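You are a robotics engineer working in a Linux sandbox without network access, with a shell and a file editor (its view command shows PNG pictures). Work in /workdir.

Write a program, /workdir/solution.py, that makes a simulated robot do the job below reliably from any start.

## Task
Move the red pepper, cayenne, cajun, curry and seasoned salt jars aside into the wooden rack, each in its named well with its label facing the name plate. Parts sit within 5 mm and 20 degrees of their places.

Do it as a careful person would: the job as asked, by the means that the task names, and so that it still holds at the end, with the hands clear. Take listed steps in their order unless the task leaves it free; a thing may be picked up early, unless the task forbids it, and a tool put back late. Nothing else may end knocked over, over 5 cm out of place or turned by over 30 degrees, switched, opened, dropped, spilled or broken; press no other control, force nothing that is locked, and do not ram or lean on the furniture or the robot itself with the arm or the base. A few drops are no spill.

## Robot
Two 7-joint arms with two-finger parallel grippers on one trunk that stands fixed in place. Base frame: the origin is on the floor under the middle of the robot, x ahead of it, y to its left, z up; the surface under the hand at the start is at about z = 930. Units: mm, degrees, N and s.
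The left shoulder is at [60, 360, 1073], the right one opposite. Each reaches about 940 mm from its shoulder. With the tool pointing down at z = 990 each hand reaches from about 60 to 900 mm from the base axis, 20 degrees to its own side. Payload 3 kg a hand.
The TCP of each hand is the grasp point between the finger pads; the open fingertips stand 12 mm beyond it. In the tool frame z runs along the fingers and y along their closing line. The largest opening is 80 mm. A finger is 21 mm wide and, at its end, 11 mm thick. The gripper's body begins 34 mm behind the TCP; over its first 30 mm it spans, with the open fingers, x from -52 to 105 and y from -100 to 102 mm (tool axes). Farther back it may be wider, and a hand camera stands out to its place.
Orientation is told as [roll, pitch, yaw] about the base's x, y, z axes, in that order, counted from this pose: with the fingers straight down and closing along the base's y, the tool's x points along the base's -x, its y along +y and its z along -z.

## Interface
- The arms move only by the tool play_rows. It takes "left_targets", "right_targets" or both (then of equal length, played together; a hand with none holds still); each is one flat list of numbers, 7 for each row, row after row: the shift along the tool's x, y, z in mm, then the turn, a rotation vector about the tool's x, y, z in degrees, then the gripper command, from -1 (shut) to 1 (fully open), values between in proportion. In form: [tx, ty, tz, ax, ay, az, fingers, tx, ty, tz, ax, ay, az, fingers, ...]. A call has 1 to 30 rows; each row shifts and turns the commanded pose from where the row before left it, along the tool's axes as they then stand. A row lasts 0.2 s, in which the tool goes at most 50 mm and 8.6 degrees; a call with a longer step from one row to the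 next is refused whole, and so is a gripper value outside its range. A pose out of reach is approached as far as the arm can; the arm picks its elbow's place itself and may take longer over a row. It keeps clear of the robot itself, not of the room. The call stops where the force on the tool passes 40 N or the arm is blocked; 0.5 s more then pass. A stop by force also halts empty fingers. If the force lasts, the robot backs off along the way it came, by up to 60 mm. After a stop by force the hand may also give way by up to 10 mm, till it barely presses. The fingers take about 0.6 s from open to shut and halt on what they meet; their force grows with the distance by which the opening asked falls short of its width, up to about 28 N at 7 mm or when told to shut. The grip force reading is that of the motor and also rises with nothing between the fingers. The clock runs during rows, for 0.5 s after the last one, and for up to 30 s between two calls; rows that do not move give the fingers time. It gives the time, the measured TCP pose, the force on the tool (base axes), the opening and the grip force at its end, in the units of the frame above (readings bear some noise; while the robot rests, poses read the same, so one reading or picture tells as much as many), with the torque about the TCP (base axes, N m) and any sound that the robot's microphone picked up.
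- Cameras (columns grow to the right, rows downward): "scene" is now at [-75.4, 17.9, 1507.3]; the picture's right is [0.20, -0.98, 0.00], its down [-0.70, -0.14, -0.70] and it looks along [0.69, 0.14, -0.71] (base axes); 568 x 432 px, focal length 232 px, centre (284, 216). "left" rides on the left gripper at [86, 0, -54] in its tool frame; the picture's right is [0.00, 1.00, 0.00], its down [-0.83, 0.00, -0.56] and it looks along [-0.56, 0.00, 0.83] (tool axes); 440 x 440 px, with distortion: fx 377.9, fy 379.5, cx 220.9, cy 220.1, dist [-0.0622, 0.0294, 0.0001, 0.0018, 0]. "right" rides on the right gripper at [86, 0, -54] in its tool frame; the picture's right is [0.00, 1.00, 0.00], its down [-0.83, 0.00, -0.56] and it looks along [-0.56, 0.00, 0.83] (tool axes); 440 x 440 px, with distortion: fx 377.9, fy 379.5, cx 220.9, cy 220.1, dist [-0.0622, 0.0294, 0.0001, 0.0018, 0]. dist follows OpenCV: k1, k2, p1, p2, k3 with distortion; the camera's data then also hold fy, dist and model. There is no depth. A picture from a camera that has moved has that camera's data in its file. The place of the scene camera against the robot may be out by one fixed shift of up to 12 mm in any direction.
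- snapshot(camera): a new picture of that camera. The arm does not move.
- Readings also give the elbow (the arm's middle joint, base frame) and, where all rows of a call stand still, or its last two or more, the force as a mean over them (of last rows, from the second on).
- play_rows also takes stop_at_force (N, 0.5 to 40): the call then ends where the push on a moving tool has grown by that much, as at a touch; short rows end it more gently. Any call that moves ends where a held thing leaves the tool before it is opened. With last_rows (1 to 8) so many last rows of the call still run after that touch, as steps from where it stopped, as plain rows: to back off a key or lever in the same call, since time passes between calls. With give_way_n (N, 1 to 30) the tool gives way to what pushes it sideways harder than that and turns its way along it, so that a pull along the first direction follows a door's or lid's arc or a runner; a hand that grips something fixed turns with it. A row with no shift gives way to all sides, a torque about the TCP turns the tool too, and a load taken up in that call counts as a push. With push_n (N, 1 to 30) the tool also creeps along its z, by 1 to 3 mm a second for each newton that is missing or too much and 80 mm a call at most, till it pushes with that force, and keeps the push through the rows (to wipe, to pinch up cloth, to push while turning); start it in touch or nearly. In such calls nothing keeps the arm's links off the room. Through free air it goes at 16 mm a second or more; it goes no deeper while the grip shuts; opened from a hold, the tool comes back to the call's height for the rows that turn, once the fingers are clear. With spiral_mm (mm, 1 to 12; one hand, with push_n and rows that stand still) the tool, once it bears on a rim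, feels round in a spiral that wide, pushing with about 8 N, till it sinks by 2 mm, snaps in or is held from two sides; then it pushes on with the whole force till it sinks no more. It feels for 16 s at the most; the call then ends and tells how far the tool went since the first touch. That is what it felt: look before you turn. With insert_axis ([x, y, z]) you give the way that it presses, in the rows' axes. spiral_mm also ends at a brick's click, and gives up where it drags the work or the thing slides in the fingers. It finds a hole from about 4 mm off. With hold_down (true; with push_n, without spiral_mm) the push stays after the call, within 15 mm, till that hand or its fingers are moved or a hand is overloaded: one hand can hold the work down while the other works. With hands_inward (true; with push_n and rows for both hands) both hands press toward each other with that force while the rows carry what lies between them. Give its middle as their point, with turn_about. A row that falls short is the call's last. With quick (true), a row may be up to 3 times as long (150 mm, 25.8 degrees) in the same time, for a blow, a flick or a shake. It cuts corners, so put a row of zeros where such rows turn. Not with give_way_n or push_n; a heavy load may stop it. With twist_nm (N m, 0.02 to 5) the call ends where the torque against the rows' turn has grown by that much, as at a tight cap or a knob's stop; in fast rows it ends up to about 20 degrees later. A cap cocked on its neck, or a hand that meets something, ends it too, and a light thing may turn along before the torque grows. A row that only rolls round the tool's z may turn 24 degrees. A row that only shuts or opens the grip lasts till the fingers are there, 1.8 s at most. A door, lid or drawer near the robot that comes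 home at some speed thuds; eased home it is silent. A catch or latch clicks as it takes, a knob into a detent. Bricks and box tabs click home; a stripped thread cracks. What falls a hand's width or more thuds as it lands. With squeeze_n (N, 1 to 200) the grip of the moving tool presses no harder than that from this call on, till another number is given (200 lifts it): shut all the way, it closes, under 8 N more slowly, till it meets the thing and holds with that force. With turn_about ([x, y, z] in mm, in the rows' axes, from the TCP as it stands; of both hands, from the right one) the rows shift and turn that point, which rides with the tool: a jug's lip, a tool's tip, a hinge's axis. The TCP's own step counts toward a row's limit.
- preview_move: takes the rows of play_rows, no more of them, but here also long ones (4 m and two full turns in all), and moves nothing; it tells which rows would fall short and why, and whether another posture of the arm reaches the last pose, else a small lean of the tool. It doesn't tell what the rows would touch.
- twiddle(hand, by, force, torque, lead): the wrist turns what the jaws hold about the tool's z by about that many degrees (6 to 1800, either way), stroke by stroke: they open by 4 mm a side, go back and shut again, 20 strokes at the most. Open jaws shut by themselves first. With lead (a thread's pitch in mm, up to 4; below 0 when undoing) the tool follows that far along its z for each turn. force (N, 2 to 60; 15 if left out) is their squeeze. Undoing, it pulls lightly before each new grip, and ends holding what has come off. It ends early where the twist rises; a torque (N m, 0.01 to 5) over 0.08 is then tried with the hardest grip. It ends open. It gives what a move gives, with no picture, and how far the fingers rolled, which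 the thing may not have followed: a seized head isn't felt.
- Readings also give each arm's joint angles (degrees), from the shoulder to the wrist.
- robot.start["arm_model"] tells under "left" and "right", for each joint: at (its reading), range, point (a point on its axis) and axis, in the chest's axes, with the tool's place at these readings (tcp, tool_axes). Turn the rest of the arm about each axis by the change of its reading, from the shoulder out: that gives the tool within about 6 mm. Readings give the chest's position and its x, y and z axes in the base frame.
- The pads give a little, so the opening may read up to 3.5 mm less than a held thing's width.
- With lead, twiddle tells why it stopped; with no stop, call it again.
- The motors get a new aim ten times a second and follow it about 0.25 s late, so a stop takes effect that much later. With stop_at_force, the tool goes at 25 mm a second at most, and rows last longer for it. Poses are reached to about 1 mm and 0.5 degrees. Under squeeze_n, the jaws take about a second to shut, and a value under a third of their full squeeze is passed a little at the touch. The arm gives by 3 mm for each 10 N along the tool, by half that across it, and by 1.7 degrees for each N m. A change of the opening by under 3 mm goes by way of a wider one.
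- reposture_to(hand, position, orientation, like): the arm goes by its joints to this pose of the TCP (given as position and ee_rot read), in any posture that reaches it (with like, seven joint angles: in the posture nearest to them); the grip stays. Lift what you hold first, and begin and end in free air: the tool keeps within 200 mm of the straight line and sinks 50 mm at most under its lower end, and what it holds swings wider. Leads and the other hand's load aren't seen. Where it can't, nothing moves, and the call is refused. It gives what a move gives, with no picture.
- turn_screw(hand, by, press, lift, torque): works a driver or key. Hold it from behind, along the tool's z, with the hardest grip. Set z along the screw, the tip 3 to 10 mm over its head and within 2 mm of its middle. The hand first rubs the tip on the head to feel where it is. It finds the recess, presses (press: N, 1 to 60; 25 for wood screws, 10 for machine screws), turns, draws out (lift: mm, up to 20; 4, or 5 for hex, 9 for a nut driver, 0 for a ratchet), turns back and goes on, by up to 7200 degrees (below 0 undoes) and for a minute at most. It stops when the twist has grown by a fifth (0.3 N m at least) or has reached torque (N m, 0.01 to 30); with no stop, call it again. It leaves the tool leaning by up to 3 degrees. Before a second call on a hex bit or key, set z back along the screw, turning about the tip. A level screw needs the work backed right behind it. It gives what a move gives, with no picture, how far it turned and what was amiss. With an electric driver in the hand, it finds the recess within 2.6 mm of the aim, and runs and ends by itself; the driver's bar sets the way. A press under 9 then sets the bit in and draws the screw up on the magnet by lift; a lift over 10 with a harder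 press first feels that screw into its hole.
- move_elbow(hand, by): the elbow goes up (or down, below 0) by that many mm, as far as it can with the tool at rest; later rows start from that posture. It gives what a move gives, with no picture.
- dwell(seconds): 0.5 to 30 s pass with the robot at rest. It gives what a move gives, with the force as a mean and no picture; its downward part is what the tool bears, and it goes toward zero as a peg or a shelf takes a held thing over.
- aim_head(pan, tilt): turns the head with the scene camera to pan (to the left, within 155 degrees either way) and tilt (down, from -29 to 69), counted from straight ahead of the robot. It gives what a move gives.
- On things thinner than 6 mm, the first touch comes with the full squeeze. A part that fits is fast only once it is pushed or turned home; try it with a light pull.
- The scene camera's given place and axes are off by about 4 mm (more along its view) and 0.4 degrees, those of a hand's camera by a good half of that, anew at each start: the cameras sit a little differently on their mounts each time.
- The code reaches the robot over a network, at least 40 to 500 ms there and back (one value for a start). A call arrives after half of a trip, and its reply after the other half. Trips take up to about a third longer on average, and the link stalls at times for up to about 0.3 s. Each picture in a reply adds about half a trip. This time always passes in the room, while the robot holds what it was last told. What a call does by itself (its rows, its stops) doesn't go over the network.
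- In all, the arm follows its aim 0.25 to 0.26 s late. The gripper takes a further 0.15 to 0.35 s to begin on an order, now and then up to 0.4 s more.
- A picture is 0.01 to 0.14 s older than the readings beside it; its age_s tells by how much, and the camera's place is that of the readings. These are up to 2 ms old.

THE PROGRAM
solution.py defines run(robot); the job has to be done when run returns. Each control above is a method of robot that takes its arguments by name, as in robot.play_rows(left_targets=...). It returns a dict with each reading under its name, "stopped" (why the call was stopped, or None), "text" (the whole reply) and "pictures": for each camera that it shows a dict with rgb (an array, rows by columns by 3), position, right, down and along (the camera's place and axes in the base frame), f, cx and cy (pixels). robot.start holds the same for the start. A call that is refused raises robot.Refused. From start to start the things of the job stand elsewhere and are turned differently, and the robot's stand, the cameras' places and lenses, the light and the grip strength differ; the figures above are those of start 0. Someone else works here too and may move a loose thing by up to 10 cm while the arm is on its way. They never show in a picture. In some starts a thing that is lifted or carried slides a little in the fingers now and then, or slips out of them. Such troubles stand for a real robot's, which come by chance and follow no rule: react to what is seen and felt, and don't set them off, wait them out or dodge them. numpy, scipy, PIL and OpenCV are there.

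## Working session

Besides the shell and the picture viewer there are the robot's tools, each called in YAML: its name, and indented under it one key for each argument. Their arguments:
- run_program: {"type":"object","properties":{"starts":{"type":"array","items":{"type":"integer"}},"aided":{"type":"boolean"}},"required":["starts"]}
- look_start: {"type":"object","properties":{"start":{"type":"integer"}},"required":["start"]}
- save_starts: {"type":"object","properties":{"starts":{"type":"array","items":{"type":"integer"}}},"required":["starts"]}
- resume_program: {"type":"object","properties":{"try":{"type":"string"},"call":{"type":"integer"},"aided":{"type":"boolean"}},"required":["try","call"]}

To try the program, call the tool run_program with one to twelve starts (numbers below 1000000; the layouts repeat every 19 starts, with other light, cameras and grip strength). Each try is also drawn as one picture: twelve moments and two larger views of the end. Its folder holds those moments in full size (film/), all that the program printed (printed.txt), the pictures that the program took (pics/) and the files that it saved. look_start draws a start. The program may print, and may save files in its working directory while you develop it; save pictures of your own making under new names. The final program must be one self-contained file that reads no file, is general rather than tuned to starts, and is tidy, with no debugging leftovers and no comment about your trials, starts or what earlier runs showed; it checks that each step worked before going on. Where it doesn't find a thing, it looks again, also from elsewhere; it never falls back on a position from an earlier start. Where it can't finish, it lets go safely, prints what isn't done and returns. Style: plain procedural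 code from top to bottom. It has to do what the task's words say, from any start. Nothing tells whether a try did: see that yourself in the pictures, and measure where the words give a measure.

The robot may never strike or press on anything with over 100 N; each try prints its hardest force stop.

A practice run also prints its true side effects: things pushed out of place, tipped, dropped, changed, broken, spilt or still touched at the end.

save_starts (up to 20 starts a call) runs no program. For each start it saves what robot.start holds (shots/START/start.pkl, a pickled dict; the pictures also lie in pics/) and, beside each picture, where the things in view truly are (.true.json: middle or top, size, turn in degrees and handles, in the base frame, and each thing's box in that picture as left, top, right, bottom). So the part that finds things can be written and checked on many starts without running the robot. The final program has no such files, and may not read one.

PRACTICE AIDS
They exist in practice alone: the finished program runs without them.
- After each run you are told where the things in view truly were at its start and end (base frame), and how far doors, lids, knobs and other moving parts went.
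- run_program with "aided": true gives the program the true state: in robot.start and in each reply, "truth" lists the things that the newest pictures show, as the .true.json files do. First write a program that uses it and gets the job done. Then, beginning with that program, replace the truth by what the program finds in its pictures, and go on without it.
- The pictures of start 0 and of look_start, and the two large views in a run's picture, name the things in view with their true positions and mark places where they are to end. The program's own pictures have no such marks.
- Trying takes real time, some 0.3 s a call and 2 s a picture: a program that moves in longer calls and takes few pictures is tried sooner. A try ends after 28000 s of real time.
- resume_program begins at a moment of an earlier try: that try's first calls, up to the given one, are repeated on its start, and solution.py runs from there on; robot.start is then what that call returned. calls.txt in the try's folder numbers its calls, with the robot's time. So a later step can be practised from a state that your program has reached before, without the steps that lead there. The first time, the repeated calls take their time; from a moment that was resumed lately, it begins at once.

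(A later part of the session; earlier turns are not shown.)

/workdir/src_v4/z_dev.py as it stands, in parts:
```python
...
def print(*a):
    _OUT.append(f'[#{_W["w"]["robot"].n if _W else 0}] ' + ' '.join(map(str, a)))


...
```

run_program:
  starts: [101,102,103,104,105,106,107,108,109,110]

```text
start 101: the program ran to its end; ended at 440 s after 231 calls; force stops 0; side effects: none; picture: runs/018_start101/film.png
truly, at the start (base frame, mm): wooden spice rack middle [526.0, 362.0, 943.0], turned -55.0 degrees; red pepper jar middle [699.0, -57.0, 982.0], turned 45.0 degrees; cayenne pepper jar middle [738.0, 45.0, 982.0], turned -79.0 degrees; cajun seasoning jar middle [580.0, 121.0, 980.0], turned 101.0 degrees; curry powder jar middle [584.0, -93.0, 985.0], turned 126.0 degrees; seasoned salt jar middle [384.0, 46.0, 965.0], turned -105.0 degrees; curry powder jar lid middle [584.0, -93.0, 1036.0], turned 126.0 degrees; cajun seasoning jar lid middle [580.0, 121.0, 1027.0], turned 101.0 degrees; red pepper jar lid middle [699.0, -57.0, 1029.0], turned 45.0 degrees; cayenne pepper jar lid middle [738.0, 45.0, 1029.0], turned -79.0 degrees; seasoned salt jar cap middle [384.0, 46.0, 998.0], turned -105.0 degrees; dijon mustard bottle cap middle [778.0, -116.0, 1045.0], turned -89.0 degrees; white wine vinegar bottle cap middle [841.0, 109.0, 1188.0], turned -85.0 degrees; stone ground mustard bottle cap middle [776.0, -190.0, 1086.0], turned -92.0 degrees; balsamic vinegar bottle middle [836.0, 45.0, 1062.0], turned -93.0 degrees; dijon mustard bottle middle [778.0, -116.0, 991.0], turned -89.0 degrees
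truly, at the end (base frame, mm): wooden spice rack middle [526.0, 362.0, 943.0], turned -55.0 degrees; red pepper jar middle [445.0, 495.0, 990.0], turned -55.0 degrees; cayenne pepper jar middle [487.0, 436.0, 990.0], turned -55.0 degrees; cajun seasoning jar middle [527.0, 377.0, 988.0], turned -55.0 degrees; curry powder jar middle [569.0, 318.0, 993.0], turned -56.0 degrees; seasoned salt jar middle [617.0, 249.0, 973.0], turned -56.0 degrees; red pepper jar lid middle [445.0, 495.0, 1037.0], turned -55.0 degrees; cayenne pepper jar lid middle [487.0, 436.0, 1037.0], turned -55.0 degrees; cajun seasoning jar lid middle [527.0, 377.0, 1035.0], turned -55.0 degrees; curry powder jar lid middle [569.0, 318.0, 1044.0], turned -56.0 degrees
All five jars are in their wells.

start 102: the program ran to its end; ended at 421 s after 214 calls; force stops 0; side effects: none; picture: runs/018_start102/film.png
truly, at the start (base frame, mm): wooden spice rack middle [416.0, 146.0, 943.0], turned 93.0 degrees; red pepper jar middle [586.0, -100.0, 982.0], turned 144.0 degrees; cayenne pepper jar middle [537.0, 43.0, 982.0], turned 131.0 degrees; cajun seasoning jar middle [642.0, 165.0, 980.0], turned 175.0 degrees; curry powder jar middle [699.0, -168.0, 985.0], turned -114.0 degrees; seasoned salt jar middle [676.0, -319.0, 965.0], turned 159.0 degrees; red pepper jar lid middle [586.0, -100.0, 1029.0], turned 144.0 degrees; curry powder jar lid middle [699.0, -168.0, 1036.0], turned -114.0 degrees; cayenne pepper jar lid middle [537.0, 43.0, 1029.0], turned 131.0 degrees; cajun seasoning jar lid middle [642.0, 165.0, 1027.0], turned 175.0 degrees; stone ground mustard bottle cap middle [776.0, -240.0, 1086.0], turned -92.0 degrees; dijon mustard bottle cap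 middle [778.0, -166.0, 1045.0], turned -89.0 degrees; seasoned salt jar cap middle [676.0, -319.0, 998.0], turned 159.0 degrees; balsamic vinegar bottle cap middle [836.0, -5.0, 1187.0], turned -93.0 degrees; stone ground mustard bottle middle [776.0, -240.0, 1011.0], turned -92.0 degrees; dijon mustard bottle middle [778.0, -166.0, 991.0], turned -89.0 degrees
truly, at the end (base frame, mm): wooden spice rack middle [416.0, 146.0, 943.0], turned 93.0 degrees; red pepper jar middle [415.0, -11.0, 990.0], turned 93.0 degrees; cayenne pepper jar middle [409.0, 60.0, 990.0], turned 95.0 degrees; cajun seasoning jar middle [409.0, 133.0, 988.0], turned 94.0 degrees; curry powder jar middle [403.0, 204.0, 993.0], turned 96.0 degrees; seasoned salt jar middle [400.0, 290.0, 973.0], turned 94.0 degrees; seasoned salt jar cap middle [400.0, 290.0, 1006.0], turned 94.0 degrees; curry powder jar lid middle [403.0, 204.0, 1044.0], turned 96.0 degrees
truly, parts that move: grinder head turns from 0 (shut) to 360 (open) degrees: -0 at the start, -0 to -0 on the way, -0 at the end
All five jars are in their wells.

start 103: the program ran to its end; ended at 431 s after 222 calls; force stops 0; side effects: none; picture: runs/018_start103/film.png
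truly, at the start (base frame, mm): wooden spice rack middle [496.0, 5.0, 943.0], turned 66.0 degrees; red pepper jar middle [624.0, 273.0, 982.0], turned -177.0 degrees; cayenne pepper jar middle [745.0, 169.0, 982.0], turned 2.0 degrees; cajun seasoning jar middle [750.0, -209.0, 980.0], turned 3.0 degrees; curry powder jar middle [727.0, -287.0, 985.0], turned -130.0 degrees; seasoned salt jar middle [776.0, -18.0, 965.0], turned -138.0 degrees; red pepper jar lid middle [624.0, 273.0, 1029.0], turned -177.0 degrees; curry powder jar lid middle [727.0, -287.0, 1036.0], turned -130.0 degrees; cayenne pepper jar lid middle [745.0, 169.0, 1029.0], turned 2.0 degrees; cajun seasoning jar lid middle [750.0, -209.0, 1027.0], turned 3.0 degrees; stone ground mustard bottle cap middle [827.0, -240.0, 1086.0], turned -92.0 degrees; white wine vinegar bottle cap middle [891.0, 59.0, 1188.0], turned -85.0 degrees; stone ground mustard bottle middle [827.0, -240.0, 1011.0], turned -92.0 degrees; dijon mustard bottle cap middle [828.0, -165.0, 1045.0], turned -89.0 degrees; butter block middle [851.0, 209.0, 986.0], turned -91.0 degrees; tallow jar lid middle [897.0, 136.0, 1045.0], turned -77.0 degrees
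truly, at the end (base frame, mm): wooden spice rack middle [496.0, 5.0, 943.0], turned 66.0 degrees; red pepper jar middle [425.0, -132.0, 990.0], turned 66.0 degrees; cayenne pepper jar middle [453.0, -68.0, 990.0], turned 66.0 degrees; cajun seasoning jar middle [482.0, -1.0, 988.0], turned 66.0 degrees; curry powder jar middle [512.0, 63.0, 993.0], turned 68.0 degrees; seasoned salt jar middle [546.0, 141.0, 973.0], turned 65.0 degrees
truly, parts that move: grinder head turns from 0 (shut) to 360 (open) degrees: -0 at the start, -0 to -0 on the way, -0 at the end
All five jars are in their wells.

start 104: the program ran to its end; ended at 431 s after 213 calls; force stops 0; side effects: none; picture: runs/018_start104/film.png
truly, at the start (base frame, mm): wooden spice rack middle [444.0, 388.0, 943.0], turned 86.0 degrees; red pepper jar middle [658.0, 175.0, 982.0], turned -83.0 degrees; cayenne pepper jar middle [805.0, 165.0, 982.0], turned -16.0 degrees; cajun seasoning jar middle [629.0, -43.0, 980.0], turned 79.0 degrees; curry powder jar middle [659.0, -208.0, 985.0], turned 7.0 degrees; seasoned salt jar middle [537.0, 127.0, 965.0], turned -136.0 degrees; cajun seasoning jar lid middle [629.0, -43.0, 1027.0], turned 79.0 degrees; seasoned salt jar cap middle [537.0, 127.0, 998.0], turned -136.0 degrees; curry powder jar lid middle [659.0, -208.0, 1036.0], turned 7.0 degrees; red pepper jar lid middle [658.0, 175.0, 1029.0], turned -83.0 degrees; stone ground mustard bottle cap middle [826.0, -190.0, 1086.0], turned -92.0 degrees; dijon mustard bottle cap middle [828.0, -116.0, 1045.0], turned -89.0 degrees; balsamic vinegar bottle cap middle [886.0, 45.0, 1187.0], turned -93.0 degrees
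truly, at the end (base frame, mm): wooden spice rack middle [444.0, 388.0, 943.0], turned 86.0 degrees; red pepper jar middle [424.0, 233.0, 990.0], turned 85.0 degrees; cayenne pepper jar middle [429.0, 305.0, 990.0], turned 86.0 degrees; cajun seasoning jar middle [434.0, 376.0, 988.0], turned 86.0 degrees; curry powder jar middle [439.0, 448.0, 993.0], turned 86.0 degrees; seasoned salt jar middle [445.0, 533.0, 973.0], turned 87.0 degrees; curry powder jar lid middle [439.0, 448.0, 1044.0], turned 86.0 degrees; seasoned salt jar cap middle [445.0, 533.0, 1006.0], turned 87.0 degrees; cajun seasoning jar lid middle [434.0, 376.0, 1035.0], turned 86.0 degrees; cayenne pepper jar lid middle [429.0, 305.0, 1037.0], turned 86.0 degrees; red pepper jar lid middle [424.0, 233.0, 1037.0], turned 85.0 degrees
truly, parts that move: grinder head turns from 0 (shut) to 360 (open) degrees: -0 at the start, -0 to -0 on the way, -0 at the end
All five jars are in their wells.

start 105: the program ran to its end; ended at 475 s after 241 calls; force stops 0; side effects: none; picture: runs/018_start105/film.png
truly, at the start (base frame, mm): wooden spice rack middle [448.0, 356.0, 943.0], turned 98.0 degrees; red pepper jar middle [552.0, 62.0, 982.0], turned -151.0 degrees; cayenne pepper jar middle [690.0, 245.0, 982.0], turned 161.0 degrees; cajun seasoning jar middle [715.0, 80.0, 980.0], turned -112.0 degrees; curry powder jar middle [673.0, -306.0, 985.0], turned 133.0 degrees; seasoned salt jar middle [562.0, -103.0, 965.0], turned 126.0 degrees; seasoned salt jar cap middle [562.0, -103.0, 998.0], turned 126.0 degrees; red pepper jar lid middle [552.0, 62.0, 1029.0], turned -151.0 degrees; dijon mustard bottle cap middle [778.0, -165.0, 1045.0], turned -89.0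 degrees; cajun seasoning jar lid middle [715.0, 80.0, 1027.0], turned -112.0 degrees; stone ground mustard bottle cap middle [777.0, -240.0, 1086.0], turned -92.0 degrees; white wine vinegar bottle cap middle [841.0, 59.0, 1188.0], turned -85.0 degrees; balsamic vinegar bottle middle [836.0, -4.0, 1062.0], turned -93.0 degrees; dijon mustard bottle middle [778.0, -165.0, 991.0], turned -89.0 degrees; curry powder jar lid middle [673.0, -306.0, 1036.0], turned 133.0 degrees; stone ground mustard bottle middle [777.0, -240.0, 1011.0], turned -92.0 degrees
truly, at the end (base frame, mm): wooden spice rack middle [448.0, 356.0, 943.0], turned 98.0 degrees; red pepper jar middle [457.0, 200.0, 990.0], turned 97.0 degrees; cayenne pepper jar middle [447.0, 272.0, 990.0], turned 97.0 degrees; cajun seasoning jar middle [438.0, 342.0, 988.0], turned 98.0 degrees; curry powder jar middle [428.0, 415.0, 993.0], turned 97.0 degrees; seasoned salt jar middle [421.0, 499.0, 973.0], turned 97.0 degrees; curry powder jar lid middle [428.0, 415.0, 1044.0], turned 97.0 degrees; seasoned salt jar cap middle [421.0, 499.0, 1006.0], turned 97.0 degrees; cajun seasoning jar lid middle [438.0, 342.0, 1035.0], turned 98.0 degrees; cayenne pepper jar lid middle [447.0, 272.0, 1037.0], turned 97.0 degrees
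All five jars are in their wells.

start 106: the program ran to its end; ended at 500 s after 253 calls; force stops 0; side effects: none; picture: runs/018_start106/film.png
truly, at the start (base frame, mm): wooden spice rack middle [359.0, 196.0, 943.0], turned -103.0 degrees; red pepper jar middle [643.0, 265.0, 982.0], turned -70.0 degrees; cayenne pepper jar middle [544.0, -86.0, 982.0], turned -49.0 degrees; cajun seasoning jar middle [649.0, -257.0, 980.0], turned 24.0 degrees; curry powder jar middle [672.0, -355.0, 985.0], turned 120.0 degrees; seasoned salt jar middle [599.0, 121.0, 965.0], turned 80.0 degrees; stone ground mustard bottle cap middle [726.0, -240.0, 1086.0], turned -92.0 degrees; cajun seasoning jar lid middle [649.0, -257.0, 1027.0], turned 24.0 degrees; red pepper jar lid middle [643.0, 265.0, 1029.0], turned -70.0 degrees; curry powder jar lid middle [672.0, -355.0, 1036.0], turned 120.0 degrees; seasoned salt jar cap middle [599.0, 121.0, 998.0], turned 80.0 degrees; dijon mustard bottle cap middle [728.0, -166.0, 1045.0], turned -89.0 degrees; cayenne pepper jar lid middle [544.0, -86.0, 1029.0], turned -49.0 degrees; white wine vinegar bottle cap middle [791.0, 59.0, 1188.0], turned -85.0 degrees; stone ground mustard bottle middle [726.0, -240.0, 1011.0], turned -92.0 degrees; dijon mustard bottle middle [728.0, -166.0, 991.0], turned -89.0 degrees
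truly, at the end (base frame, mm): wooden spice rack middle [359.0, 196.0, 943.0], turned -103.0 degrees; red pepper jar middle [405.0, 346.0, 990.0], turned -103.0 degrees; cayenne pepper jar middle [388.0, 275.0, 990.0], turned -104.0 degrees; cajun seasoning jar middle [370.0, 204.0, 988.0], turned -103.0 degrees; curry powder jar middle [354.0, 136.0, 993.0], turned -105.0 degrees; seasoned salt jar middle [336.0, 55.0, 973.0], turned -103.0 degrees; red pepper jar lid middle [405.0, 346.0, 1037.0], turned -103.0 degrees; cayenne pepper jar lid middle [388.0, 275.0, 1037.0], turned -104.0 degrees
truly, parts that move: grinder head turns from 0 (shut) to 360 (open) degrees: -0 at the start, -0 to -0 on the way, -0 at the end
All five jars are in their wells.

start 107: the program ran to its end; ended at 474 s after 225 calls; force stops 0; side effects: none; picture: runs/018_start107/film.png
truly, at the start (base frame, mm): wooden spice rack middle [429.0, 283.0, 943.0], turned -101.0 degrees; red pepper jar middle [589.0, 287.0, 982.0], turned -35.0 degrees; cayenne pepper jar middle [625.0, 81.0, 982.0], turned 116.0 degrees; cajun seasoning jar middle [529.0, -108.0, 980.0], turned -154.0 degrees; curry powder jar middle [694.0, -374.0, 985.0], turned 61.0 degrees; seasoned salt jar middle [634.0, -266.0, 965.0], turned 2.0 degrees; red pepper jar lid middle [589.0, 287.0, 1029.0], turned -35.0 degrees; cajun seasoning jar lid middle [529.0, -108.0, 1027.0], turned -154.0 degrees; stone ground mustard bottle cap middle [727.0, -190.0, 1086.0], turned -92.0 degrees; seasoned salt jar cap middle [634.0, -266.0, 998.0], turned 2.0 degrees; dijon mustard bottle cap middle [728.0, -115.0, 1045.0], turned -89.0 degrees; cayenne pepper jar lid middle [625.0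, 81.0, 1029.0], turned 116.0 degrees; butter block middle [751.0, 259.0, 986.0], turned -91.0 degrees; stone ground mustard bottle middle [727.0, -190.0, 1011.0], turned -92.0 degrees; balsamic vinegar bottle cap middle [786.0, 46.0, 1187.0], turned -93.0 degrees; butter block middle [749.0, 258.0, 949.0], turned -89.0 degrees
truly, at the end (base frame, mm): wooden spice rack middle [429.0, 283.0, 943.0], turned -101.0 degrees; red pepper jar middle [468.0, 434.0, 990.0], turned -101.0 degrees; cayenne pepper jar middle [455.0, 364.0, 990.0], turned -100.0 degrees; cajun seasoning jar middle [440.0, 292.0, 988.0], turned -102.0 degrees; curry powder jar middle [427.0, 221.0, 993.0], turned -100.0 degrees; seasoned salt jar middle [411.0, 139.0, 973.0], turned -100.0 degrees; red pepper jar lid middle [468.0, 434.0, 1037.0], turned -101.0 degrees; cayenne pepper jar lid middle [455.0, 364.0, 1037.0], turned -100.0 degrees; cajun seasoning jar lid middle [440.0, 292.0, 1035.0], turned -102.0 degrees; curry powder jar lid middle [427.0, 221.0, 1044.0], turned -100.0 degrees
truly, parts that move: grinder head turns from 0 (shut) to 360 (open) degrees: -0 at the start, -0 to -0 on the way, -0 at the end
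All five jars are in their wells.

start 108: the program ran to its end; ended at 575 s after 286 calls; force stops 0; side effects: none; picture: runs/018_start108/film.png
truly, at the start (base frame, mm): wooden spice rack middle [576.0, 320.0, 943.0], turned 82.0 degrees; red pepper jar middle [765.0, 191.0, 982.0], turned -72.0 degrees; cayenne pepper jar middle [732.0, 39.0, 982.0], turned 176.0 degrees; cajun seasoning jar middle [632.0, 59.0, 980.0], turned 85.0 degrees; curry powder jar middle [760.0, -321.0, 985.0], turned 104.0 degrees; seasoned salt jar middle [681.0, -69.0, 965.0], turned -70.0 degrees; seasoned salt jar cap middle [681.0, -69.0, 998.0], turned -70.0 degrees; stone ground mustard bottle cap middle [826.0, -140.0, 1086.0], turned -92.0 degrees; cajun seasoning jar lid middle [632.0, 59.0, 1027.0], turned 85.0 degrees; dijon mustard bottle cap middle [828.0, -66.0, 1045.0], turned -89.0 degrees; curry powder jar lid middle [760.0, -321.0, 1036.0], turned 104.0 degrees; cayenne pepper jar lid middle [732.0, 39.0, 1029.0], turned 176.0 degrees; stone ground mustard bottle middle [826.0, -140.0, 1011.0], turned -92.0 degrees; red pepper jar lid middle [765.0, 191.0, 1029.0], turned -72.0 degrees; dijon mustard bottle middle [828.0, -66.0, 991.0], turned -89.0 degrees; balsamic vinegar bottle cap middle [887.0, 95.0, 1187.0], turned -93.0 degrees
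truly, at the end (base frame, mm): wooden spice rack middle [576.0, 320.0, 943.0], turned 82.0 degrees; red pepper jar middle [543.0, 166.0, 990.0], turned 83.0 degrees; cayenne pepper jar middle [553.0, 236.0, 990.0], turned 83.0 degrees; cajun seasoning jar middle [564.0, 309.0, 988.0], turned 82.0 degrees; curry powder jar middle [574.0, 381.0, 993.0], turned 84.0 degrees; seasoned salt jar middle [586.0, 466.0, 973.0], turned 78.0 degrees; curry powder jar lid middle [574.0, 381.0, 1044.0], turned 84.0 degrees; seasoned salt jar cap middle [586.0, 466.0, 1006.0], turned 78.0 degrees; cajun seasoning jar lid middle [564.0, 309.0, 1035.0], turned 82.0 degrees
truly, parts that move: grinder head turns from 0 (shut) to 360 (open) degrees: -0 at the start, -0 to -0 on the way, -0 at the end
cayenne: the cayenne jar is no longer in the fingers
seasoned salt: the seasoned salt jar is no longer in the fingers
All five jars are in their wells.

start 109: the program ran to its end; ended at 442 s after 222 calls; force stops 0; side effects: none; picture: runs/018_start109/film.png
truly, at the start (base frame, mm): wooden spice rack middle [500.0, 249.0, 943.0], turned -105.0 degrees; red pepper jar middle [789.0, 35.0, 982.0], turned 152.0 degrees; cayenne pepper jar middle [787.0, 265.0, 982.0], turned -162.0 degrees; cajun seasoning jar middle [781.0, -352.0, 980.0], turned 169.0 degrees; curry powder jar middle [661.0, -5.0, 985.0], turned -23.0 degrees; seasoned salt jar middle [677.0, 153.0, 965.0], turned -63.0 degrees; curry powder jar lid middle [661.0, -5.0, 1036.0], turned -23.0 degrees; red pepper jar lid middle [789.0, 35.0, 1029.0], turned 152.0 degrees; seasoned salt jar cap middle [677.0, 153.0, 998.0], turned -63.0 degrees; dijon mustard bottle cap middle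 [878.0, -165.0, 1045.0], turned -89.0 degrees; stone ground mustard bottle cap middle [877.0, -240.0, 1086.0], turned -92.0 degrees; white wine vinegar bottle cap middle [941.0, 59.0, 1188.0], turned -85.0 degrees; cajun seasoning jar lid middle [781.0, -352.0, 1027.0], turned 169.0 degrees; dijon mustard bottle middle [878.0, -165.0, 991.0], turned -89.0 degrees; stone ground mustard bottle middle [877.0, -240.0, 1011.0], turned -92.0 degrees
truly, at the end (base frame, mm): wooden spice rack middle [500.0, 249.0, 943.0], turned -105.0 degrees; red pepper jar middle [550.0, 398.0, 990.0], turned -106.0 degrees; cayenne pepper jar middle [530.0, 328.0, 990.0], turned -105.0 degrees; cajun seasoning jar middle [514.0, 258.0, 988.0], turned -105.0 degrees; curry powder jar middle [495.0, 188.0, 993.0], turned -105.0 degrees; seasoned salt jar middle [471.0, 108.0, 973.0], turned -105.0 degrees; red pepper jar lid middle [550.0, 398.0, 1037.0], turned -106.0 degrees; cayenne pepper jar lid middle [530.0, 328.0, 1037.0], turned -105.0 degrees; cajun seasoning jar lid middle [514.0, 258.0, 1035.0], turned -105.0 degrees
truly, parts that move: grinder head turns from 0 (shut) to 360 (open) degrees: -0 at the start, -0 to -0 on the way, -0 at the end
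All five jars are in their wells.

start 110: the program ran to its end; ended at 420 s after 212 calls; force stops 0; side effects: none; picture: runs/018_start110/film.png
truly, at the start (base frame, mm): wooden spice rack middle [455.0, 279.0, 943.0], turned -113.0 degrees; red pepper jar middle [543.0, -41.0, 982.0], turned 101.0 degrees; cayenne pepper jar middle [540.0, 37.0, 982.0], turned 12.0 degrees; cajun seasoning jar middle [790.0, -373.0, 980.0], turned -152.0 degrees; curry powder jar middle [702.0, -357.0, 985.0], turned 79.0 degrees; seasoned salt jar middle [725.0, -10.0, 965.0], turned -86.0 degrees; stone ground mustard bottle cap middle [776.0, -240.0, 1086.0], turned -92.0 degrees; red pepper jar lid middle [543.0, -41.0, 1029.0], turned 101.0 degrees; dijon mustard bottle cap middle [778.0, -166.0, 1045.0], turned -89.0 degrees; curry powder jar lid middle [702.0, -357.0, 1036.0], turned 79.0 degrees; balsamic vinegar bottle cap middle [836.0, -5.0, 1187.0], turned -93.0 degrees; cayenne pepper jar lid middle [540.0, 37.0, 1029.0], turned 12.0 degrees; stone ground mustard bottle middle [776.0, -240.0, 1011.0], turned -92.0 degrees; dijon mustard bottle middle [778.0, -166.0, 991.0], turned -89.0 degrees; seasoned salt jar cap middle [725.0, -10.0, 998.0], turned -86.0 degrees; white wine vinegar bottle cap middle [841.0, 59.0, 1188.0], turned -85.0 degrees
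truly, at the end (base frame, mm): wooden spice rack middle [455.0, 279.0, 943.0], turned -113.0 degrees; red pepper jar middle [525.0, 419.0, 990.0], turned -114.0 degrees; cayenne pepper jar middle [498.0, 353.0, 990.0], turned -113.0 degrees; cajun seasoning jar middle [469.0, 284.0, 988.0], turned -113.0 degrees; curry powder jar middle [441.0, 221.0, 993.0], turned -114.0 degrees; seasoned salt jar middle [409.0, 143.0, 973.0], turned -113.0 degrees; red pepper jar lid middle [525.0, 419.0, 1037.0], turned -114.0 degrees; cayenne pepper jar lid middle [498.0, 353.0, 1037.0], turned -113.0 degrees; cajun seasoning jar lid middle [469.0, 284.0, 1035.0], turned -113.0 degrees; curry powder jar lid middle [441.0, 221.0, 1044.0], turned -114.0 degrees
truly, parts that move: grinder head turns from 0 (shut) to 360 (open) degrees: -0 at the start, -0 to -0 on the way, -0 at the end
All five jars are in their wells.
```

```bash
cd /workdir && cat > dev/meas.py <<'E'
import sys,numpy as np
# lines: start | rack x y yaw | five jars x y z yaw
W=[-156,-84,-12,60,144]; Z=[990,990,988,993,973]
for l in sys.stdin:
    v=[float(x) for x in l.replace('|',' ').split()]
    if not v: continue
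    s,rx,ry,ra=v[:4]; J=np.reshape(v[4:],(5,4)); a=np.radians(ra-90); R=np.array([[np.cos(a),-np.sin(a)],[np.sin(a),np.cos(a)]])
    d=[np.hypot(np.linalg.norm(j[:2]-[rx,ry]-R@[-9.5,w]),j[2]-z) for j,w,z in zip(J,W,Z)]
    t=[(j[3]-ra+180)%360-180 for j in J]
    print(int(s),'shift',np.round(d,1),'turn',np.round(t),'OK' if max(d)<5 and max(map(abs,t))<20 else 'FAIL')
E
python3 dev/meas.py <<'E'
101 526 362 -55 445 495 990 -55 487 436 990 -55 527 377 988 -55 569 318 993 -56 617 249 973 -56
102 416 146 93 415 -11 990 93 409 60 990 95 409 133 988 94 403 204 993 96 400 290 973 94
103 496 5 66 425 -132 990 66 453 -68 990 66 482 -1 988 66 512 63 993 68 546 141 973 65
104 444 388 86 424 233 990 85 429 305 990 86 434 376 988 86 439 448 993 86 445 533 973 87
105 448 356 98 457 200 990 97 447 272 990 97 438 342 988 98 428 415 993 97 421 499 973 97
106 359 196 -103 405 346 990 -103 388 275 990 -104 370 204 988 -103 354 136 993 -105 336 55 973 -103
107 429 283 -101 468 434 990 -101 455 364 990 -100 440 292 988 -102 427 221 993 -100 411 139 973 -100
108 576 320 82 543 166 990 83 553 236 990 83 564 309 988 82 574 381 993 84 586 466 973 78
109 500 249 -105 550 398 990 -106 530 328 990 -105 514 258 988 -105 495 188 993 -105 471 108 973 -105
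110 455 279 -113 525 419 990 -114 498 353 990 -113 469 284 988 -113 441 221 993 -114 409 143 973 -113
E
df -h /workdir | tail -1
```

```text
101 shift [0.7 1.4 0.3 0.9 0.8] turn [ 0.  0.  0. -1. -1.] OK
102 shift [0.8 2.5 1.9 1.5 1.2] turn [0. 2. 1. 3. 1.] OK
103 shift [2.  0.2 1.2 0.7 0.6] turn [ 0.  0.  0.  2. -1.] OK
104 shift [0.4 0.4 0.8 0.6 0.8] turn [-1.  0.  0.  0.  1.] OK
105 shift [3.3 3.3 2.4 2.4 3. ] turn [-1. -1.  0. -1. -1.] OK
106 shift [1.7 1.1 1.8 1.  1.5] turn [ 0. -1.  0. -2.  0.] OK
107 shift [0.3 0.7 1.1 1.3 0.8] turn [ 0.  1. -1.  1.  1.] OK
108 shift [2.1 2.9 1.  1.  2.2] turn [ 1.  1.  0.  2. -4.] OK
109 shift [0.9 1.  1.7 1.5 1.1] turn [-1.  0.  0.  0.  0.] OK
110 shift [0.3 1.5 2.4 1.2 1.5] turn [-1.  0.  0. -1.  0.] OK
/dev/vda        252G  2.6G   79G   4% /
```

View /workdir/runs/018_start108/film.png

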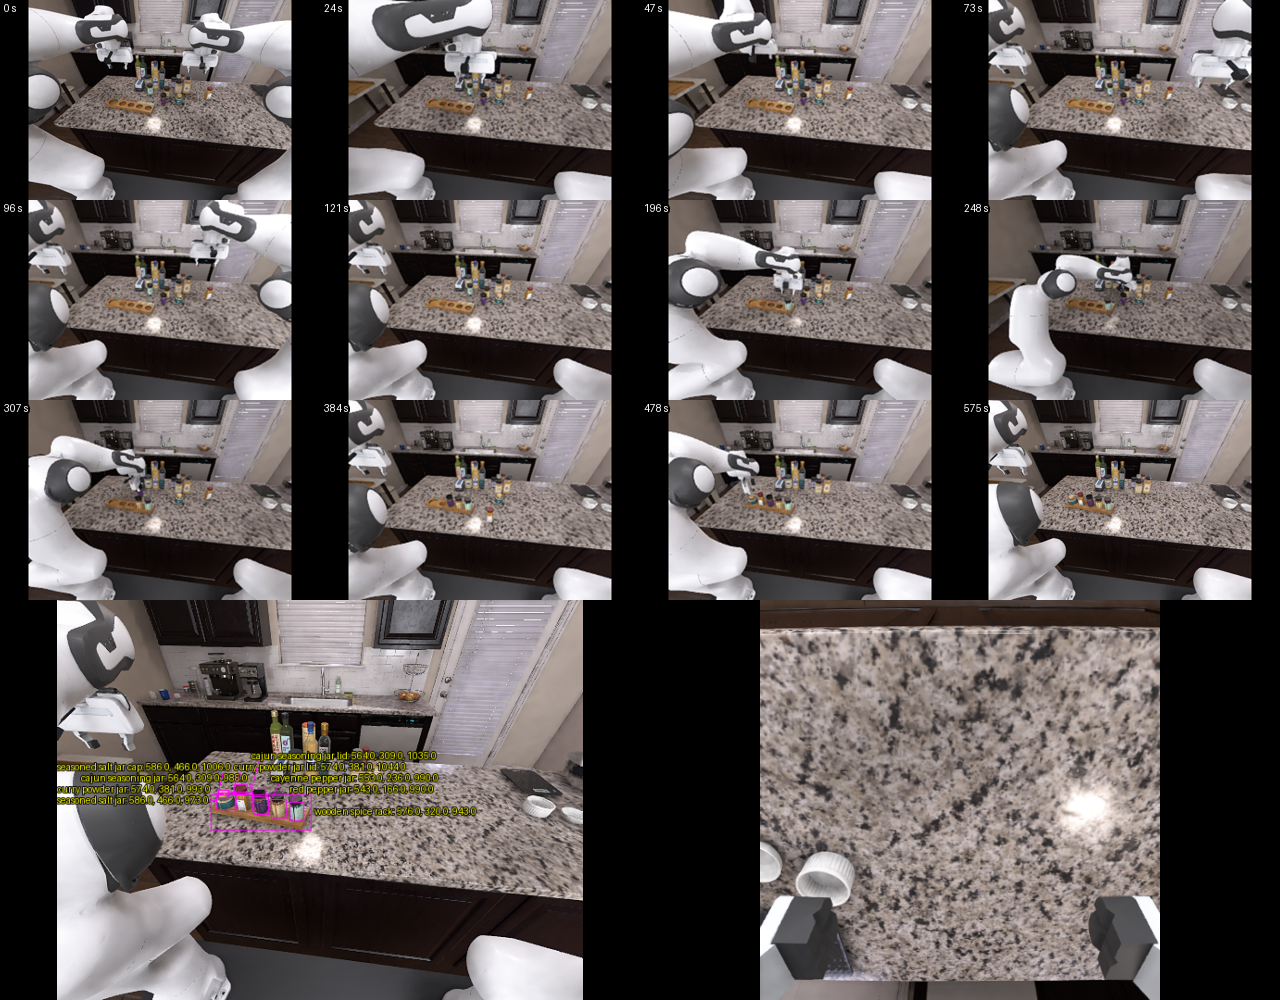

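run_program:
  starts: [111,112,113,114,115,116,117,118,119]

```text
start 111: the program ran to its end; ended at 480 s after 250 calls; force stops 0; side effects: none; picture: runs/019_start111/film.png
truly, at the start (base frame, mm): wooden spice rack middle [525.0, 197.0, 943.0], turned -73.0 degrees; red pepper jar middle [834.0, 133.0, 982.0], turned -93.0 degrees; cayenne pepper jar middle [740.0, 202.0, 982.0], turned -57.0 degrees; cajun seasoning jar middle [783.0, -156.0, 980.0], turned -42.0 degrees; curry powder jar middle [754.0, -252.0, 985.0], turned -154.0 degrees; seasoned salt jar middle [711.0, -46.0, 965.0], turned -165.0 degrees; seasoned salt jar cap middle [711.0, -46.0, 998.0], turned -165.0 degrees; curry powder jar lid middle [754.0, -252.0, 1036.0], turned -154.0 degrees; cajun seasoning jar lid middle [783.0, -156.0, 1027.0], turned -42.0 degrees; cayenne pepper jar lid middle [740.0, 202.0, 1029.0], turned -57.0 degrees; dijon mustard bottle cap middle [878.0, -166.0, 1045.0], turned -89.0 degrees; stone ground mustard bottle middle [876.0, -240.0, 1011.0], turned -92.0 degrees; dijon mustard bottle middle [878.0, -166.0, 991.0], turned -89.0 degrees; red pepper jar lid middle [834.0, 133.0, 1029.0], turned -93.0 degrees; balsamic vinegar bottle cap middle [936.0, -5.0, 1187.0], turned -93.0 degrees
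truly, at the end (base frame, mm): wooden spice rack middle [525.0, 197.0, 943.0], turned -73.0 degrees; red pepper jar middle [489.0, 349.0, 990.0], turned -73.0 degrees; cayenne pepper jar middle [510.0, 281.0, 990.0], turned -73.0 degrees; cajun seasoning jar middle [530.0, 210.0, 988.0], turned -73.0 degrees; curry powder jar middle [554.0, 144.0, 993.0], turned -75.0 degrees; seasoned salt jar middle [577.0, 62.0, 973.0], turned -72.0 degrees; red pepper jar lid middle [489.0, 349.0, 1037.0], turned -73.0 degrees; cayenne pepper jar lid middle [510.0, 281.0, 1037.0], turned -73.0 degrees
truly, parts that move: grinder head turns from 0 (shut) to 360 (open) degrees: -0 at the start, -0 to -0 on the way, -0 at the end
All five jars are in their wells.

start 112: the program ran to its end; ended at 498 s after 247 calls; force stops 0; side effects: none; picture: runs/019_start112/film.png
truly, at the start (base frame, mm): wooden spice rack middle [522.0, 369.0, 943.0], turned 79.0 degrees; red pepper jar middle [555.0, 12.0, 982.0], turned 49.0 degrees; cayenne pepper jar middle [681.0, -75.0, 982.0], turned 107.0 degrees; cajun seasoning jar middle [539.0, 99.0, 980.0], turned -145.0 degrees; curry powder jar middle [760.0, -57.0, 985.0], turned -150.0 degrees; seasoned salt jar middle [653.0, -209.0, 965.0], turned -45.0 degrees; red pepper jar lid middle [555.0, 12.0, 1029.0], turned 49.0 degrees; cajun seasoning jar lid middle [539.0, 99.0, 1027.0], turned -145.0 degrees; cayenne pepper jar lid middle [681.0, -75.0, 1029.0], turned 107.0 degrees; seasoned salt jar cap middle [653.0, -209.0, 998.0], turned -45.0 degrees; curry powder jar lid middle [760.0, -57.0, 1036.0], turned -150.0 degrees; dijon mustard bottle cap middle [778.0, -166.0, 1045.0], turned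 -89.0 degrees; stone ground mustard bottle cap middle [776.0, -240.0, 1086.0], turned -92.0 degrees; white wine vinegar bottle cap middle [841.0, 59.0, 1188.0], turned -85.0 degrees; dijon mustard bottle middle [778.0, -166.0, 991.0], turned -89.0 degrees; butter block middle [801.0, 209.0, 986.0], turned -91.0 degrees
truly, at the end (base frame, mm): wooden spice rack middle [522.0, 369.0, 943.0], turned 79.0 degrees; red pepper jar middle [483.0, 219.0, 990.0], turned 79.0 degrees; cayenne pepper jar middle [497.0, 288.0, 990.0], turned 80.0 degrees; cajun seasoning jar middle [510.0, 359.0, 988.0], turned 80.0 degrees; curry powder jar middle [522.0, 430.0, 993.0], turned 79.0 degrees; seasoned salt jar middle [539.0, 513.0, 973.0], turned 79.0 degrees; curry powder jar lid middle [522.0, 430.0, 1044.0], turned 79.0 degrees; seasoned salt jar cap middle [539.0, 513.0, 1006.0], turned 79.0 degrees; cajun seasoning jar lid middle [510.0, 359.0, 1035.0], turned 80.0 degrees; cayenne pepper jar lid middle [497.0, 288.0, 1037.0], turned 80.0 degrees
truly, parts that move: grinder head turns from 0 (shut) to 360 (open) degrees: -0 at the start, -0 to -0 on the way, -0 at the end
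All five jars are in their wells.

start 113: the program ran to its end; ended at 565 s after 239 calls; force stops 0; side effects: none; picture: runs/019_start113/film.png
truly, at the start (base frame, mm): wooden spice rack middle [445.0, 359.0, 943.0], turned -81.0 degrees; red pepper jar middle [651.0, -105.0, 982.0], turned 56.0 degrees; cayenne pepper jar middle [576.0, 242.0, 982.0], turned -173.0 degrees; cajun seasoning jar middle [518.0, -103.0, 980.0], turned 60.0 degrees; curry powder jar middle [746.0, -365.0, 985.0], turned 70.0 degrees; seasoned salt jar middle [535.0, -210.0, 965.0], turned 169.0 degrees; cajun seasoning jar lid middle [518.0, -103.0, 1027.0], turned 60.0 degrees; red pepper jar lid middle [651.0, -105.0, 1029.0], turned 56.0 degrees; cayenne pepper jar lid middle [576.0, 242.0, 1029.0], turned -173.0 degrees; seasoned salt jar cap middle [535.0, -210.0, 998.0], turned 169.0 degrees; dijon mustard bottle cap middle [728.0, -166.0, 1045.0], turned -89.0 degrees; stone ground mustard bottle cap middle [726.0, -240.0, 1086.0], turned -92.0 degrees; white wine vinegar bottle cap middle [791.0, 59.0, 1188.0], turned -85.0 degrees; dijon mustard bottle middle [728.0, -166.0, 991.0], turned -89.0 degrees; stone ground mustard bottle middle [726.0, -240.0, 1011.0], turned -92.0 degrees; balsamic vinegar bottle middle [786.0, -5.0, 1062.0], turned -93.0 degrees
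truly, at the end (base frame, mm): wooden spice rack middle [445.0, 359.0, 943.0], turned -81.0 degrees; red pepper jar middle [430.0, 516.0, 990.0], turned -82.0 degrees; cayenne pepper jar middle [442.0, 442.0, 990.0], turned -81.0 degrees; cajun seasoning jar middle [453.0, 372.0, 988.0], turned -82.0 degrees; curry powder jar middle [463.0, 300.0, 993.0], turned -82.0 degrees; seasoned salt jar middle [477.0, 218.0, 973.0], turned -81.0 degrees; red pepper jar lid middle [430.0, 516.0, 1037.0], turned -82.0 degrees; cayenne pepper jar lid middle [442.0, 442.0, 1037.0], turned -81.0 degrees; cajun seasoning jar lid middle [453.0, 372.0, 1035.0], turned -82.0 degrees; curry powder jar lid middle [463.0, 300.0, 1044.0], turned -82.0 degrees
truly, parts that move: grinder head turns from 0 (shut) to 360 (open) degrees: -0 at the start, -0 to -0 on the way, -0 at the end
All five jars are in their wells.

start 114: the program ran to its end; ended at 595 s after 249 calls; force stops 0; side effects: none; picture: runs/019_start114/film.png
truly, at the start (base frame, mm): wooden spice rack middle [370.0, 195.0, 943.0], turned 73.0 degrees; red pepper jar middle [530.0, 147.0, 982.0], turned 158.0 degrees; cayenne pepper jar middle [572.0, 315.0, 982.0], turned -66.0 degrees; cajun seasoning jar middle [653.0, 139.0, 980.0], turned 55.0 degrees; curry powder jar middle [686.0, -2.0, 985.0], turned 88.0 degrees; seasoned salt jar middle [623.0, -119.0, 965.0], turned -75.0 degrees; seasoned salt jar cap middle [623.0, -119.0, 998.0], turned -75.0 degrees; curry powder jar lid middle [686.0, -2.0, 1036.0], turned 88.0 degrees; red pepper jar lid middle [530.0, 147.0, 1029.0], turned 158.0 degrees; dijon mustard bottle cap middle [728.0, -115.0, 1045.0], turned -89.0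 degrees; stone ground mustard bottle cap middle [727.0, -190.0, 1086.0], turned -92.0 degrees; cajun seasoning jar lid middle [653.0, 139.0, 1027.0], turned 55.0 degrees; balsamic vinegar bottle cap middle [786.0, 46.0, 1187.0], turned -93.0 degrees; dijon mustard bottle middle [728.0, -115.0, 991.0], turned -89.0 degrees; cayenne pepper jar lid middle [572.0, 315.0, 1029.0], turned -66.0 degrees; stone ground mustard bottle middle [727.0, -190.0, 1011.0], turned -92.0 degrees
truly, at the end (base frame, mm): wooden spice rack middle [370.0, 195.0, 943.0], turned 73.0 degrees; red pepper jar middle [315.0, 47.0, 990.0], turned 70.0 degrees; cayenne pepper jar middle [336.0, 118.0, 990.0], turned 72.0 degrees; cajun seasoning jar middle [355.0, 186.0, 988.0], turned 72.0 degrees; curry powder jar middle [377.0, 253.0, 993.0], turned 71.0 degrees; seasoned salt jar middle [403.0, 336.0, 973.0], turned 73.0 degrees; seasoned salt jar cap middle [403.0, 336.0, 1006.0], turned 73.0 degrees; curry powder jar lid middle [377.0, 253.0, 1044.0], turned 71.0 degrees
truly, parts that move: grinder head turns from 0 (shut) to 360 (open) degrees: -0 at the start, -0 to -0 on the way, -0 at the end
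All five jars are in their wells.

start 115: the program ran to its end; ended at 508 s after 247 calls; force stops 0; side effects: none; picture: runs/019_start115/film.png
truly, at the start (base frame, mm): wooden spice rack middle [479.0, 318.0, 943.0], turned 47.0 degrees; red pepper jar middle [687.0, -263.0, 982.0], turned -37.0 degrees; cayenne pepper jar middle [652.0, 45.0, 982.0], turned 44.0 degrees; cajun seasoning jar middle [833.0, -453.0, 980.0], turned -87.0 degrees; curry powder jar middle [737.0, -389.0, 985.0], turned 165.0 degrees; seasoned salt jar middle [452.0, -40.0, 965.0], turned -46.0 degrees; seasoned salt jar cap middle [452.0, -40.0, 998.0], turned -46.0 degrees; red pepper jar lid middle [687.0, -263.0, 1029.0], turned -37.0 degrees; cayenne pepper jar lid middle [652.0, 45.0, 1029.0], turned 44.0 degrees; dijon mustard bottle cap middle [778.0, -216.0, 1045.0], turned -89.0 degrees; balsamic vinegar bottle cap middle [836.0, -55.0, 1187.0], turned -93.0 degrees; stone ground mustard bottle cap middle [776.0, -290.0, 1086.0], turned -92.0 degrees; white wine vinegar bottle cap middle [841.0, 9.0, 1188.0], turned -85.0 degrees; dijon mustard bottle middle [778.0, -216.0, 991.0], turned -89.0 degrees; balsamic vinegar bottle middle [836.0, -55.0, 1062.0], turned -93.0 degrees; stone ground mustard bottle middle [776.0, -290.0, 1011.0], turned -92.0 degrees
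truly, at the end (base frame, mm): wooden spice rack middle [479.0, 318.0, 943.0], turned 47.0 degrees; red pepper jar middle [364.0, 211.0, 990.0], turned 47.0 degrees; cayenne pepper jar middle [413.0, 264.0, 990.0], turned 47.0 degrees; cajun seasoning jar middle [463.0, 317.0, 988.0], turned 47.0 degrees; curry powder jar middle [511.0, 369.0, 993.0], turned 49.0 degrees; seasoned salt jar middle [570.0, 430.0, 973.0], turned 48.0 degrees; curry powder jar lid middle [511.0, 369.0, 1044.0], turned 49.0 degrees; cajun seasoning jar lid middle [463.0, 317.0, 1035.0], turned 47.0 degrees; seasoned salt jar cap middle [570.0, 430.0, 1006.0], turned 48.0 degrees; cayenne pepper jar lid middle [413.0, 264.0, 1037.0], turned 47.0 degrees; red pepper jar lid middle [364.0, 211.0, 1037.0], turned 47.0 degrees
truly, parts that move: grinder head turns from 0 (shut) to 360 (open) degrees: -0 at the start, -0 to -0 on the way, -0 at the end
All five jars are in their wells.

start 116: the program ran to its end; ended at 503 s after 259 calls; force stops 0; side effects: none; picture: runs/019_start116/film.png
truly, at the start (base frame, mm): wooden spice rack middle [681.0, 400.0, 943.0], turned 77.0 degrees; red pepper jar middle [824.0, 19.0, 982.0], turned 7.0 degrees; cayenne pepper jar middle [597.0, 131.0, 982.0], turned 177.0 degrees; cajun seasoning jar middle [693.0, 51.0, 980.0], turned -162.0 degrees; curry powder jar middle [805.0, 148.0, 985.0], turned 26.0 degrees; seasoned salt jar middle [453.0, 59.0, 965.0], turned 131.0 degrees; cayenne pepper jar lid middle [597.0, 131.0, 1029.0], turned 177.0 degrees; seasoned salt jar cap middle [453.0, 59.0, 998.0], turned 131.0 degrees; cajun seasoning jar lid middle [693.0, 51.0, 1027.0], turned -162.0 degrees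; red pepper jar lid middle [824.0, 19.0, 1029.0], turned 7.0 degrees; dijon mustard bottle cap middle [828.0, -65.0, 1045.0], turned -89.0 degrees; curry powder jar lid middle [805.0, 148.0, 1036.0], turned 26.0 degrees; stone ground mustard bottle cap middle [827.0, -140.0, 1086.0], turned -92.0 degrees; dijon mustard bottle middle [828.0, -65.0, 991.0], turned -89.0 degrees; stone ground mustard bottle middle [827.0, -140.0, 1011.0], turned -92.0 degrees; balsamic vinegar bottle middle [886.0, 96.0, 1062.0], turned -93.0 degrees
truly, at the end (base frame, mm): wooden spice rack middle [681.0, 400.0, 943.0], turned 77.0 degrees; red pepper jar middle [637.0, 249.0, 990.0], turned 77.0 degrees; cayenne pepper jar middle [653.0, 321.0, 990.0], turned 78.0 degrees; cajun seasoning jar middle [670.0, 391.0, 988.0], turned 78.0 degrees; curry powder jar middle [686.0, 461.0, 993.0], turned 76.0 degrees; seasoned salt jar middle [704.0, 543.0, 973.0], turned 77.0 degrees; curry powder jar lid middle [686.0, 461.0, 1044.0], turned 76.0 degrees; cajun seasoning jar lid middle [670.0, 391.0, 1035.0], turned 78.0 degrees; seasoned salt jar cap middle [704.0, 543.0, 1006.0], turned 77.0 degrees
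truly, parts that move: grinder head turns from 0 (shut) to 360 (open) degrees: -0 at the start, -0 to -0 on the way, -0 at the end
All five jars are in their wells.

start 117: the program ran to its end; ended at 576 s after 276 calls; force stops 0; side effects: none; picture: runs/019_start117/film.png
truly, at the start (base frame, mm): wooden spice rack middle [502.0, 352.0, 943.0], turned 7.0 degrees; red pepper jar middle [551.0, 9.0, 982.0], turned 89.0 degrees; cayenne pepper jar middle [600.0, 199.0, 982.0], turned 143.0 degrees; cajun seasoning jar middle [690.0, 58.0, 980.0], turned -18.0 degrees; curry powder jar middle [714.0, -358.0, 985.0], turned -171.0 degrees; seasoned salt jar middle [691.0, -146.0, 965.0], turned 152.0 degrees; red pepper jar lid middle [551.0, 9.0, 1029.0], turned 89.0 degrees; cayenne pepper jar lid middle [600.0, 199.0, 1029.0], turned 143.0 degrees; seasoned salt jar cap middle [691.0, -146.0, 998.0], turned 152.0 degrees; cajun seasoning jar lid middle [690.0, 58.0, 1027.0], turned -18.0 degrees; stone ground mustard bottle cap middle [777.0, -190.0, 1086.0], turned -92.0 degrees; dijon mustard bottle cap middle [778.0, -115.0, 1045.0], turned -89.0 degrees; balsamic vinegar bottle cap middle [836.0, 46.0, 1187.0], turned -93.0 degrees; white wine vinegar bottle cap middle [841.0, 109.0, 1188.0], turned -85.0 degrees; stone ground mustard bottle middle [777.0, -190.0, 1011.0], turned -92.0 degrees; dijon mustard bottle middle [778.0, -115.0, 991.0], turned -89.0 degrees
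truly, at the end (base frame, mm): wooden spice rack middle [502.0, 352.0, 943.0], turned 7.0 degrees; red pepper jar middle [345.0, 344.0, 990.0], turned 6.0 degrees; cayenne pepper jar middle [417.0, 352.0, 990.0], turned 6.0 degrees; cajun seasoning jar middle [489.0, 361.0, 988.0], turned 6.0 degrees; curry powder jar middle [559.0, 369.0, 993.0], turned 9.0 degrees; seasoned salt jar middle [645.0, 380.0, 973.0], turned 7.0 degrees; cayenne pepper jar lid middle [417.0, 352.0, 1037.0], turned 6.0 degrees; red pepper jar lid middle [345.0, 344.0, 1037.0], turned 6.0 degrees; cajun seasoning jar lid middle [489.0, 361.0, 1035.0], turned 6.0 degrees; curry powder jar lid middle [559.0, 369.0, 1044.0], turned 9.0 degrees; seasoned salt jar cap middle [645.0, 380.0, 1006.0], turned 7.0 degrees
truly, parts that move: grinder head turns from 0 (shut) to 360 (open) degrees: -0 at the start, -0 to -0 on the way, -0 at the end
cajun: the cajun jar is no longer in the fingers
All five jars are in their wells.

start 118: the program ran to its end; ended at 650 s after 287 calls; force stops 0; side effects: none; picture: runs/019_start118/film.png
truly, at the start (base frame, mm): wooden spice rack middle [425.0, 394.0, 943.0], turned 89.0 degrees; red pepper jar middle [558.0, 166.0, 982.0], turned -18.0 degrees; cayenne pepper jar middle [586.0, 315.0, 982.0], turned -144.0 degrees; cajun seasoning jar middle [581.0, -83.0, 980.0], turned -84.0 degrees; curry powder jar middle [753.0, -300.0, 985.0], turned -156.0 degrees; seasoned salt jar middle [625.0, -190.0, 965.0], turned -35.0 degrees; cajun seasoning jar lid middle [581.0, -83.0, 1027.0], turned -84.0 degrees; cayenne pepper jar lid middle [586.0, 315.0, 1029.0], turned -144.0 degrees; red pepper jar lid middle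 [558.0, 166.0, 1029.0], turned -18.0 degrees; balsamic vinegar bottle cap middle [786.0, 45.0, 1187.0], turned -93.0 degrees; dijon mustard bottle cap middle [728.0, -116.0, 1045.0], turned -89.0 degrees; stone ground mustard bottle cap middle [726.0, -190.0, 1086.0], turned -92.0 degrees; white wine vinegar bottle cap middle [791.0, 109.0, 1188.0], turned -85.0 degrees; seasoned salt jar cap middle [625.0, -190.0, 998.0], turned -35.0 degrees; dijon mustard bottle middle [728.0, -116.0, 991.0], turned -89.0 degrees; balsamic vinegar bottle middle [786.0, 45.0, 1062.0], turned -93.0 degrees
truly, at the end (base frame, mm): wooden spice rack middle [425.0, 394.0, 943.0], turned 89.0 degrees; red pepper jar middle [414.0, 239.0, 990.0], turned 89.0 degrees; cayenne pepper jar middle [414.0, 311.0, 990.0], turned 88.0 degrees; cajun seasoning jar middle [415.0, 384.0, 988.0], turned 90.0 degrees; curry powder jar middle [415.0, 454.0, 993.0], turned 89.0 degrees; seasoned salt jar middle [418.0, 539.0, 973.0], turned 89.0 degrees; curry powder jar lid middle [415.0, 454.0, 1044.0], turned 89.0 degrees; seasoned salt jar cap middle [418.0, 539.0, 1006.0], turned 89.0 degrees; cajun seasoning jar lid middle [415.0, 384.0, 1035.0], turned 90.0 degrees; cayenne pepper jar lid middle [414.0, 311.0, 1037.0], turned 88.0 degrees; red pepper jar lid middle [414.0, 239.0, 1037.0], turned 89.0 degrees
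truly, parts that move: grinder head turns from 0 (shut) to 360 (open) degrees: -0 at the start, -0 to -0 on the way, -0 at the end
cajun: the cajun jar is no longer in the fingers
All five jars are in their wells.

start 119: the program ran to its end; ended at 423 s after 219 calls; force stops 0; side effects: none; picture: runs/019_start119/film.png
truly, at the start (base frame, mm): wooden spice rack middle [428.0, 426.0, 943.0], turned -98.0 degrees; red pepper jar middle [602.0, 360.0, 982.0], turned 97.0 degrees; cayenne pepper jar middle [609.0, 223.0, 982.0], turned -71.0 degrees; cajun seasoning jar middle [524.0, 184.0, 980.0], turned -97.0 degrees; curry powder jar middle [693.0, 56.0, 985.0], turned -66.0 degrees; seasoned salt jar middle [530.0, 27.0, 965.0], turned 32.0 degrees; cajun seasoning jar lid middle [524.0, 184.0, 1027.0], turned -97.0 degrees; seasoned salt jar cap middle [530.0, 27.0, 998.0], turned 32.0 degrees; cayenne pepper jar lid middle [609.0, 223.0, 1029.0], turned -71.0 degrees; curry powder jar lid middle [693.0, 56.0, 1036.0], turned -66.0 degrees; dijon mustard bottle cap middle [728.0, -66.0, 1045.0], turned -89.0 degrees; stone ground mustard bottle cap middle [726.0, -140.0, 1086.0], turned -92.0 degrees; balsamic vinegar bottle middle [787.0, 95.0, 1062.0], turned -93.0 degrees; red pepper jar lid middle [602.0, 360.0, 1029.0], turned 97.0 degrees; dijon mustard bottle middle [728.0, -66.0, 991.0], turned -89.0 degrees; white wine vinegar bottle middle [791.0, 159.0, 1062.0], turned -85.0 degrees
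truly, at the end (base frame, mm): wooden spice rack middle [428.0, 426.0, 943.0], turned -98.0 degrees; red pepper jar middle [461.0, 579.0, 990.0], turned -98.0 degrees; cayenne pepper jar middle [451.0, 508.0, 990.0], turned -99.0 degrees; cajun seasoning jar middle [440.0, 435.0, 988.0], turned -99.0 degrees; curry powder jar middle [428.0, 365.0, 993.0], turned -99.0 degrees; seasoned salt jar middle [417.0, 282.0, 973.0], turned -98.0 degrees; red pepper jar lid middle [461.0, 579.0, 1037.0], turned -98.0 degrees; cayenne pepper jar lid middle [451.0, 508.0, 1037.0], turned -99.0 degrees; cajun seasoning jar lid middle [440.0, 435.0, 1035.0], turned -99.0 degrees; curry powder jar lid middle [428.0, 365.0, 1044.0], turned -99.0 degrees; seasoned salt jar cap middle [417.0, 282.0, 1006.0], turned -98.0 degrees
All five jars are in their wells.
```

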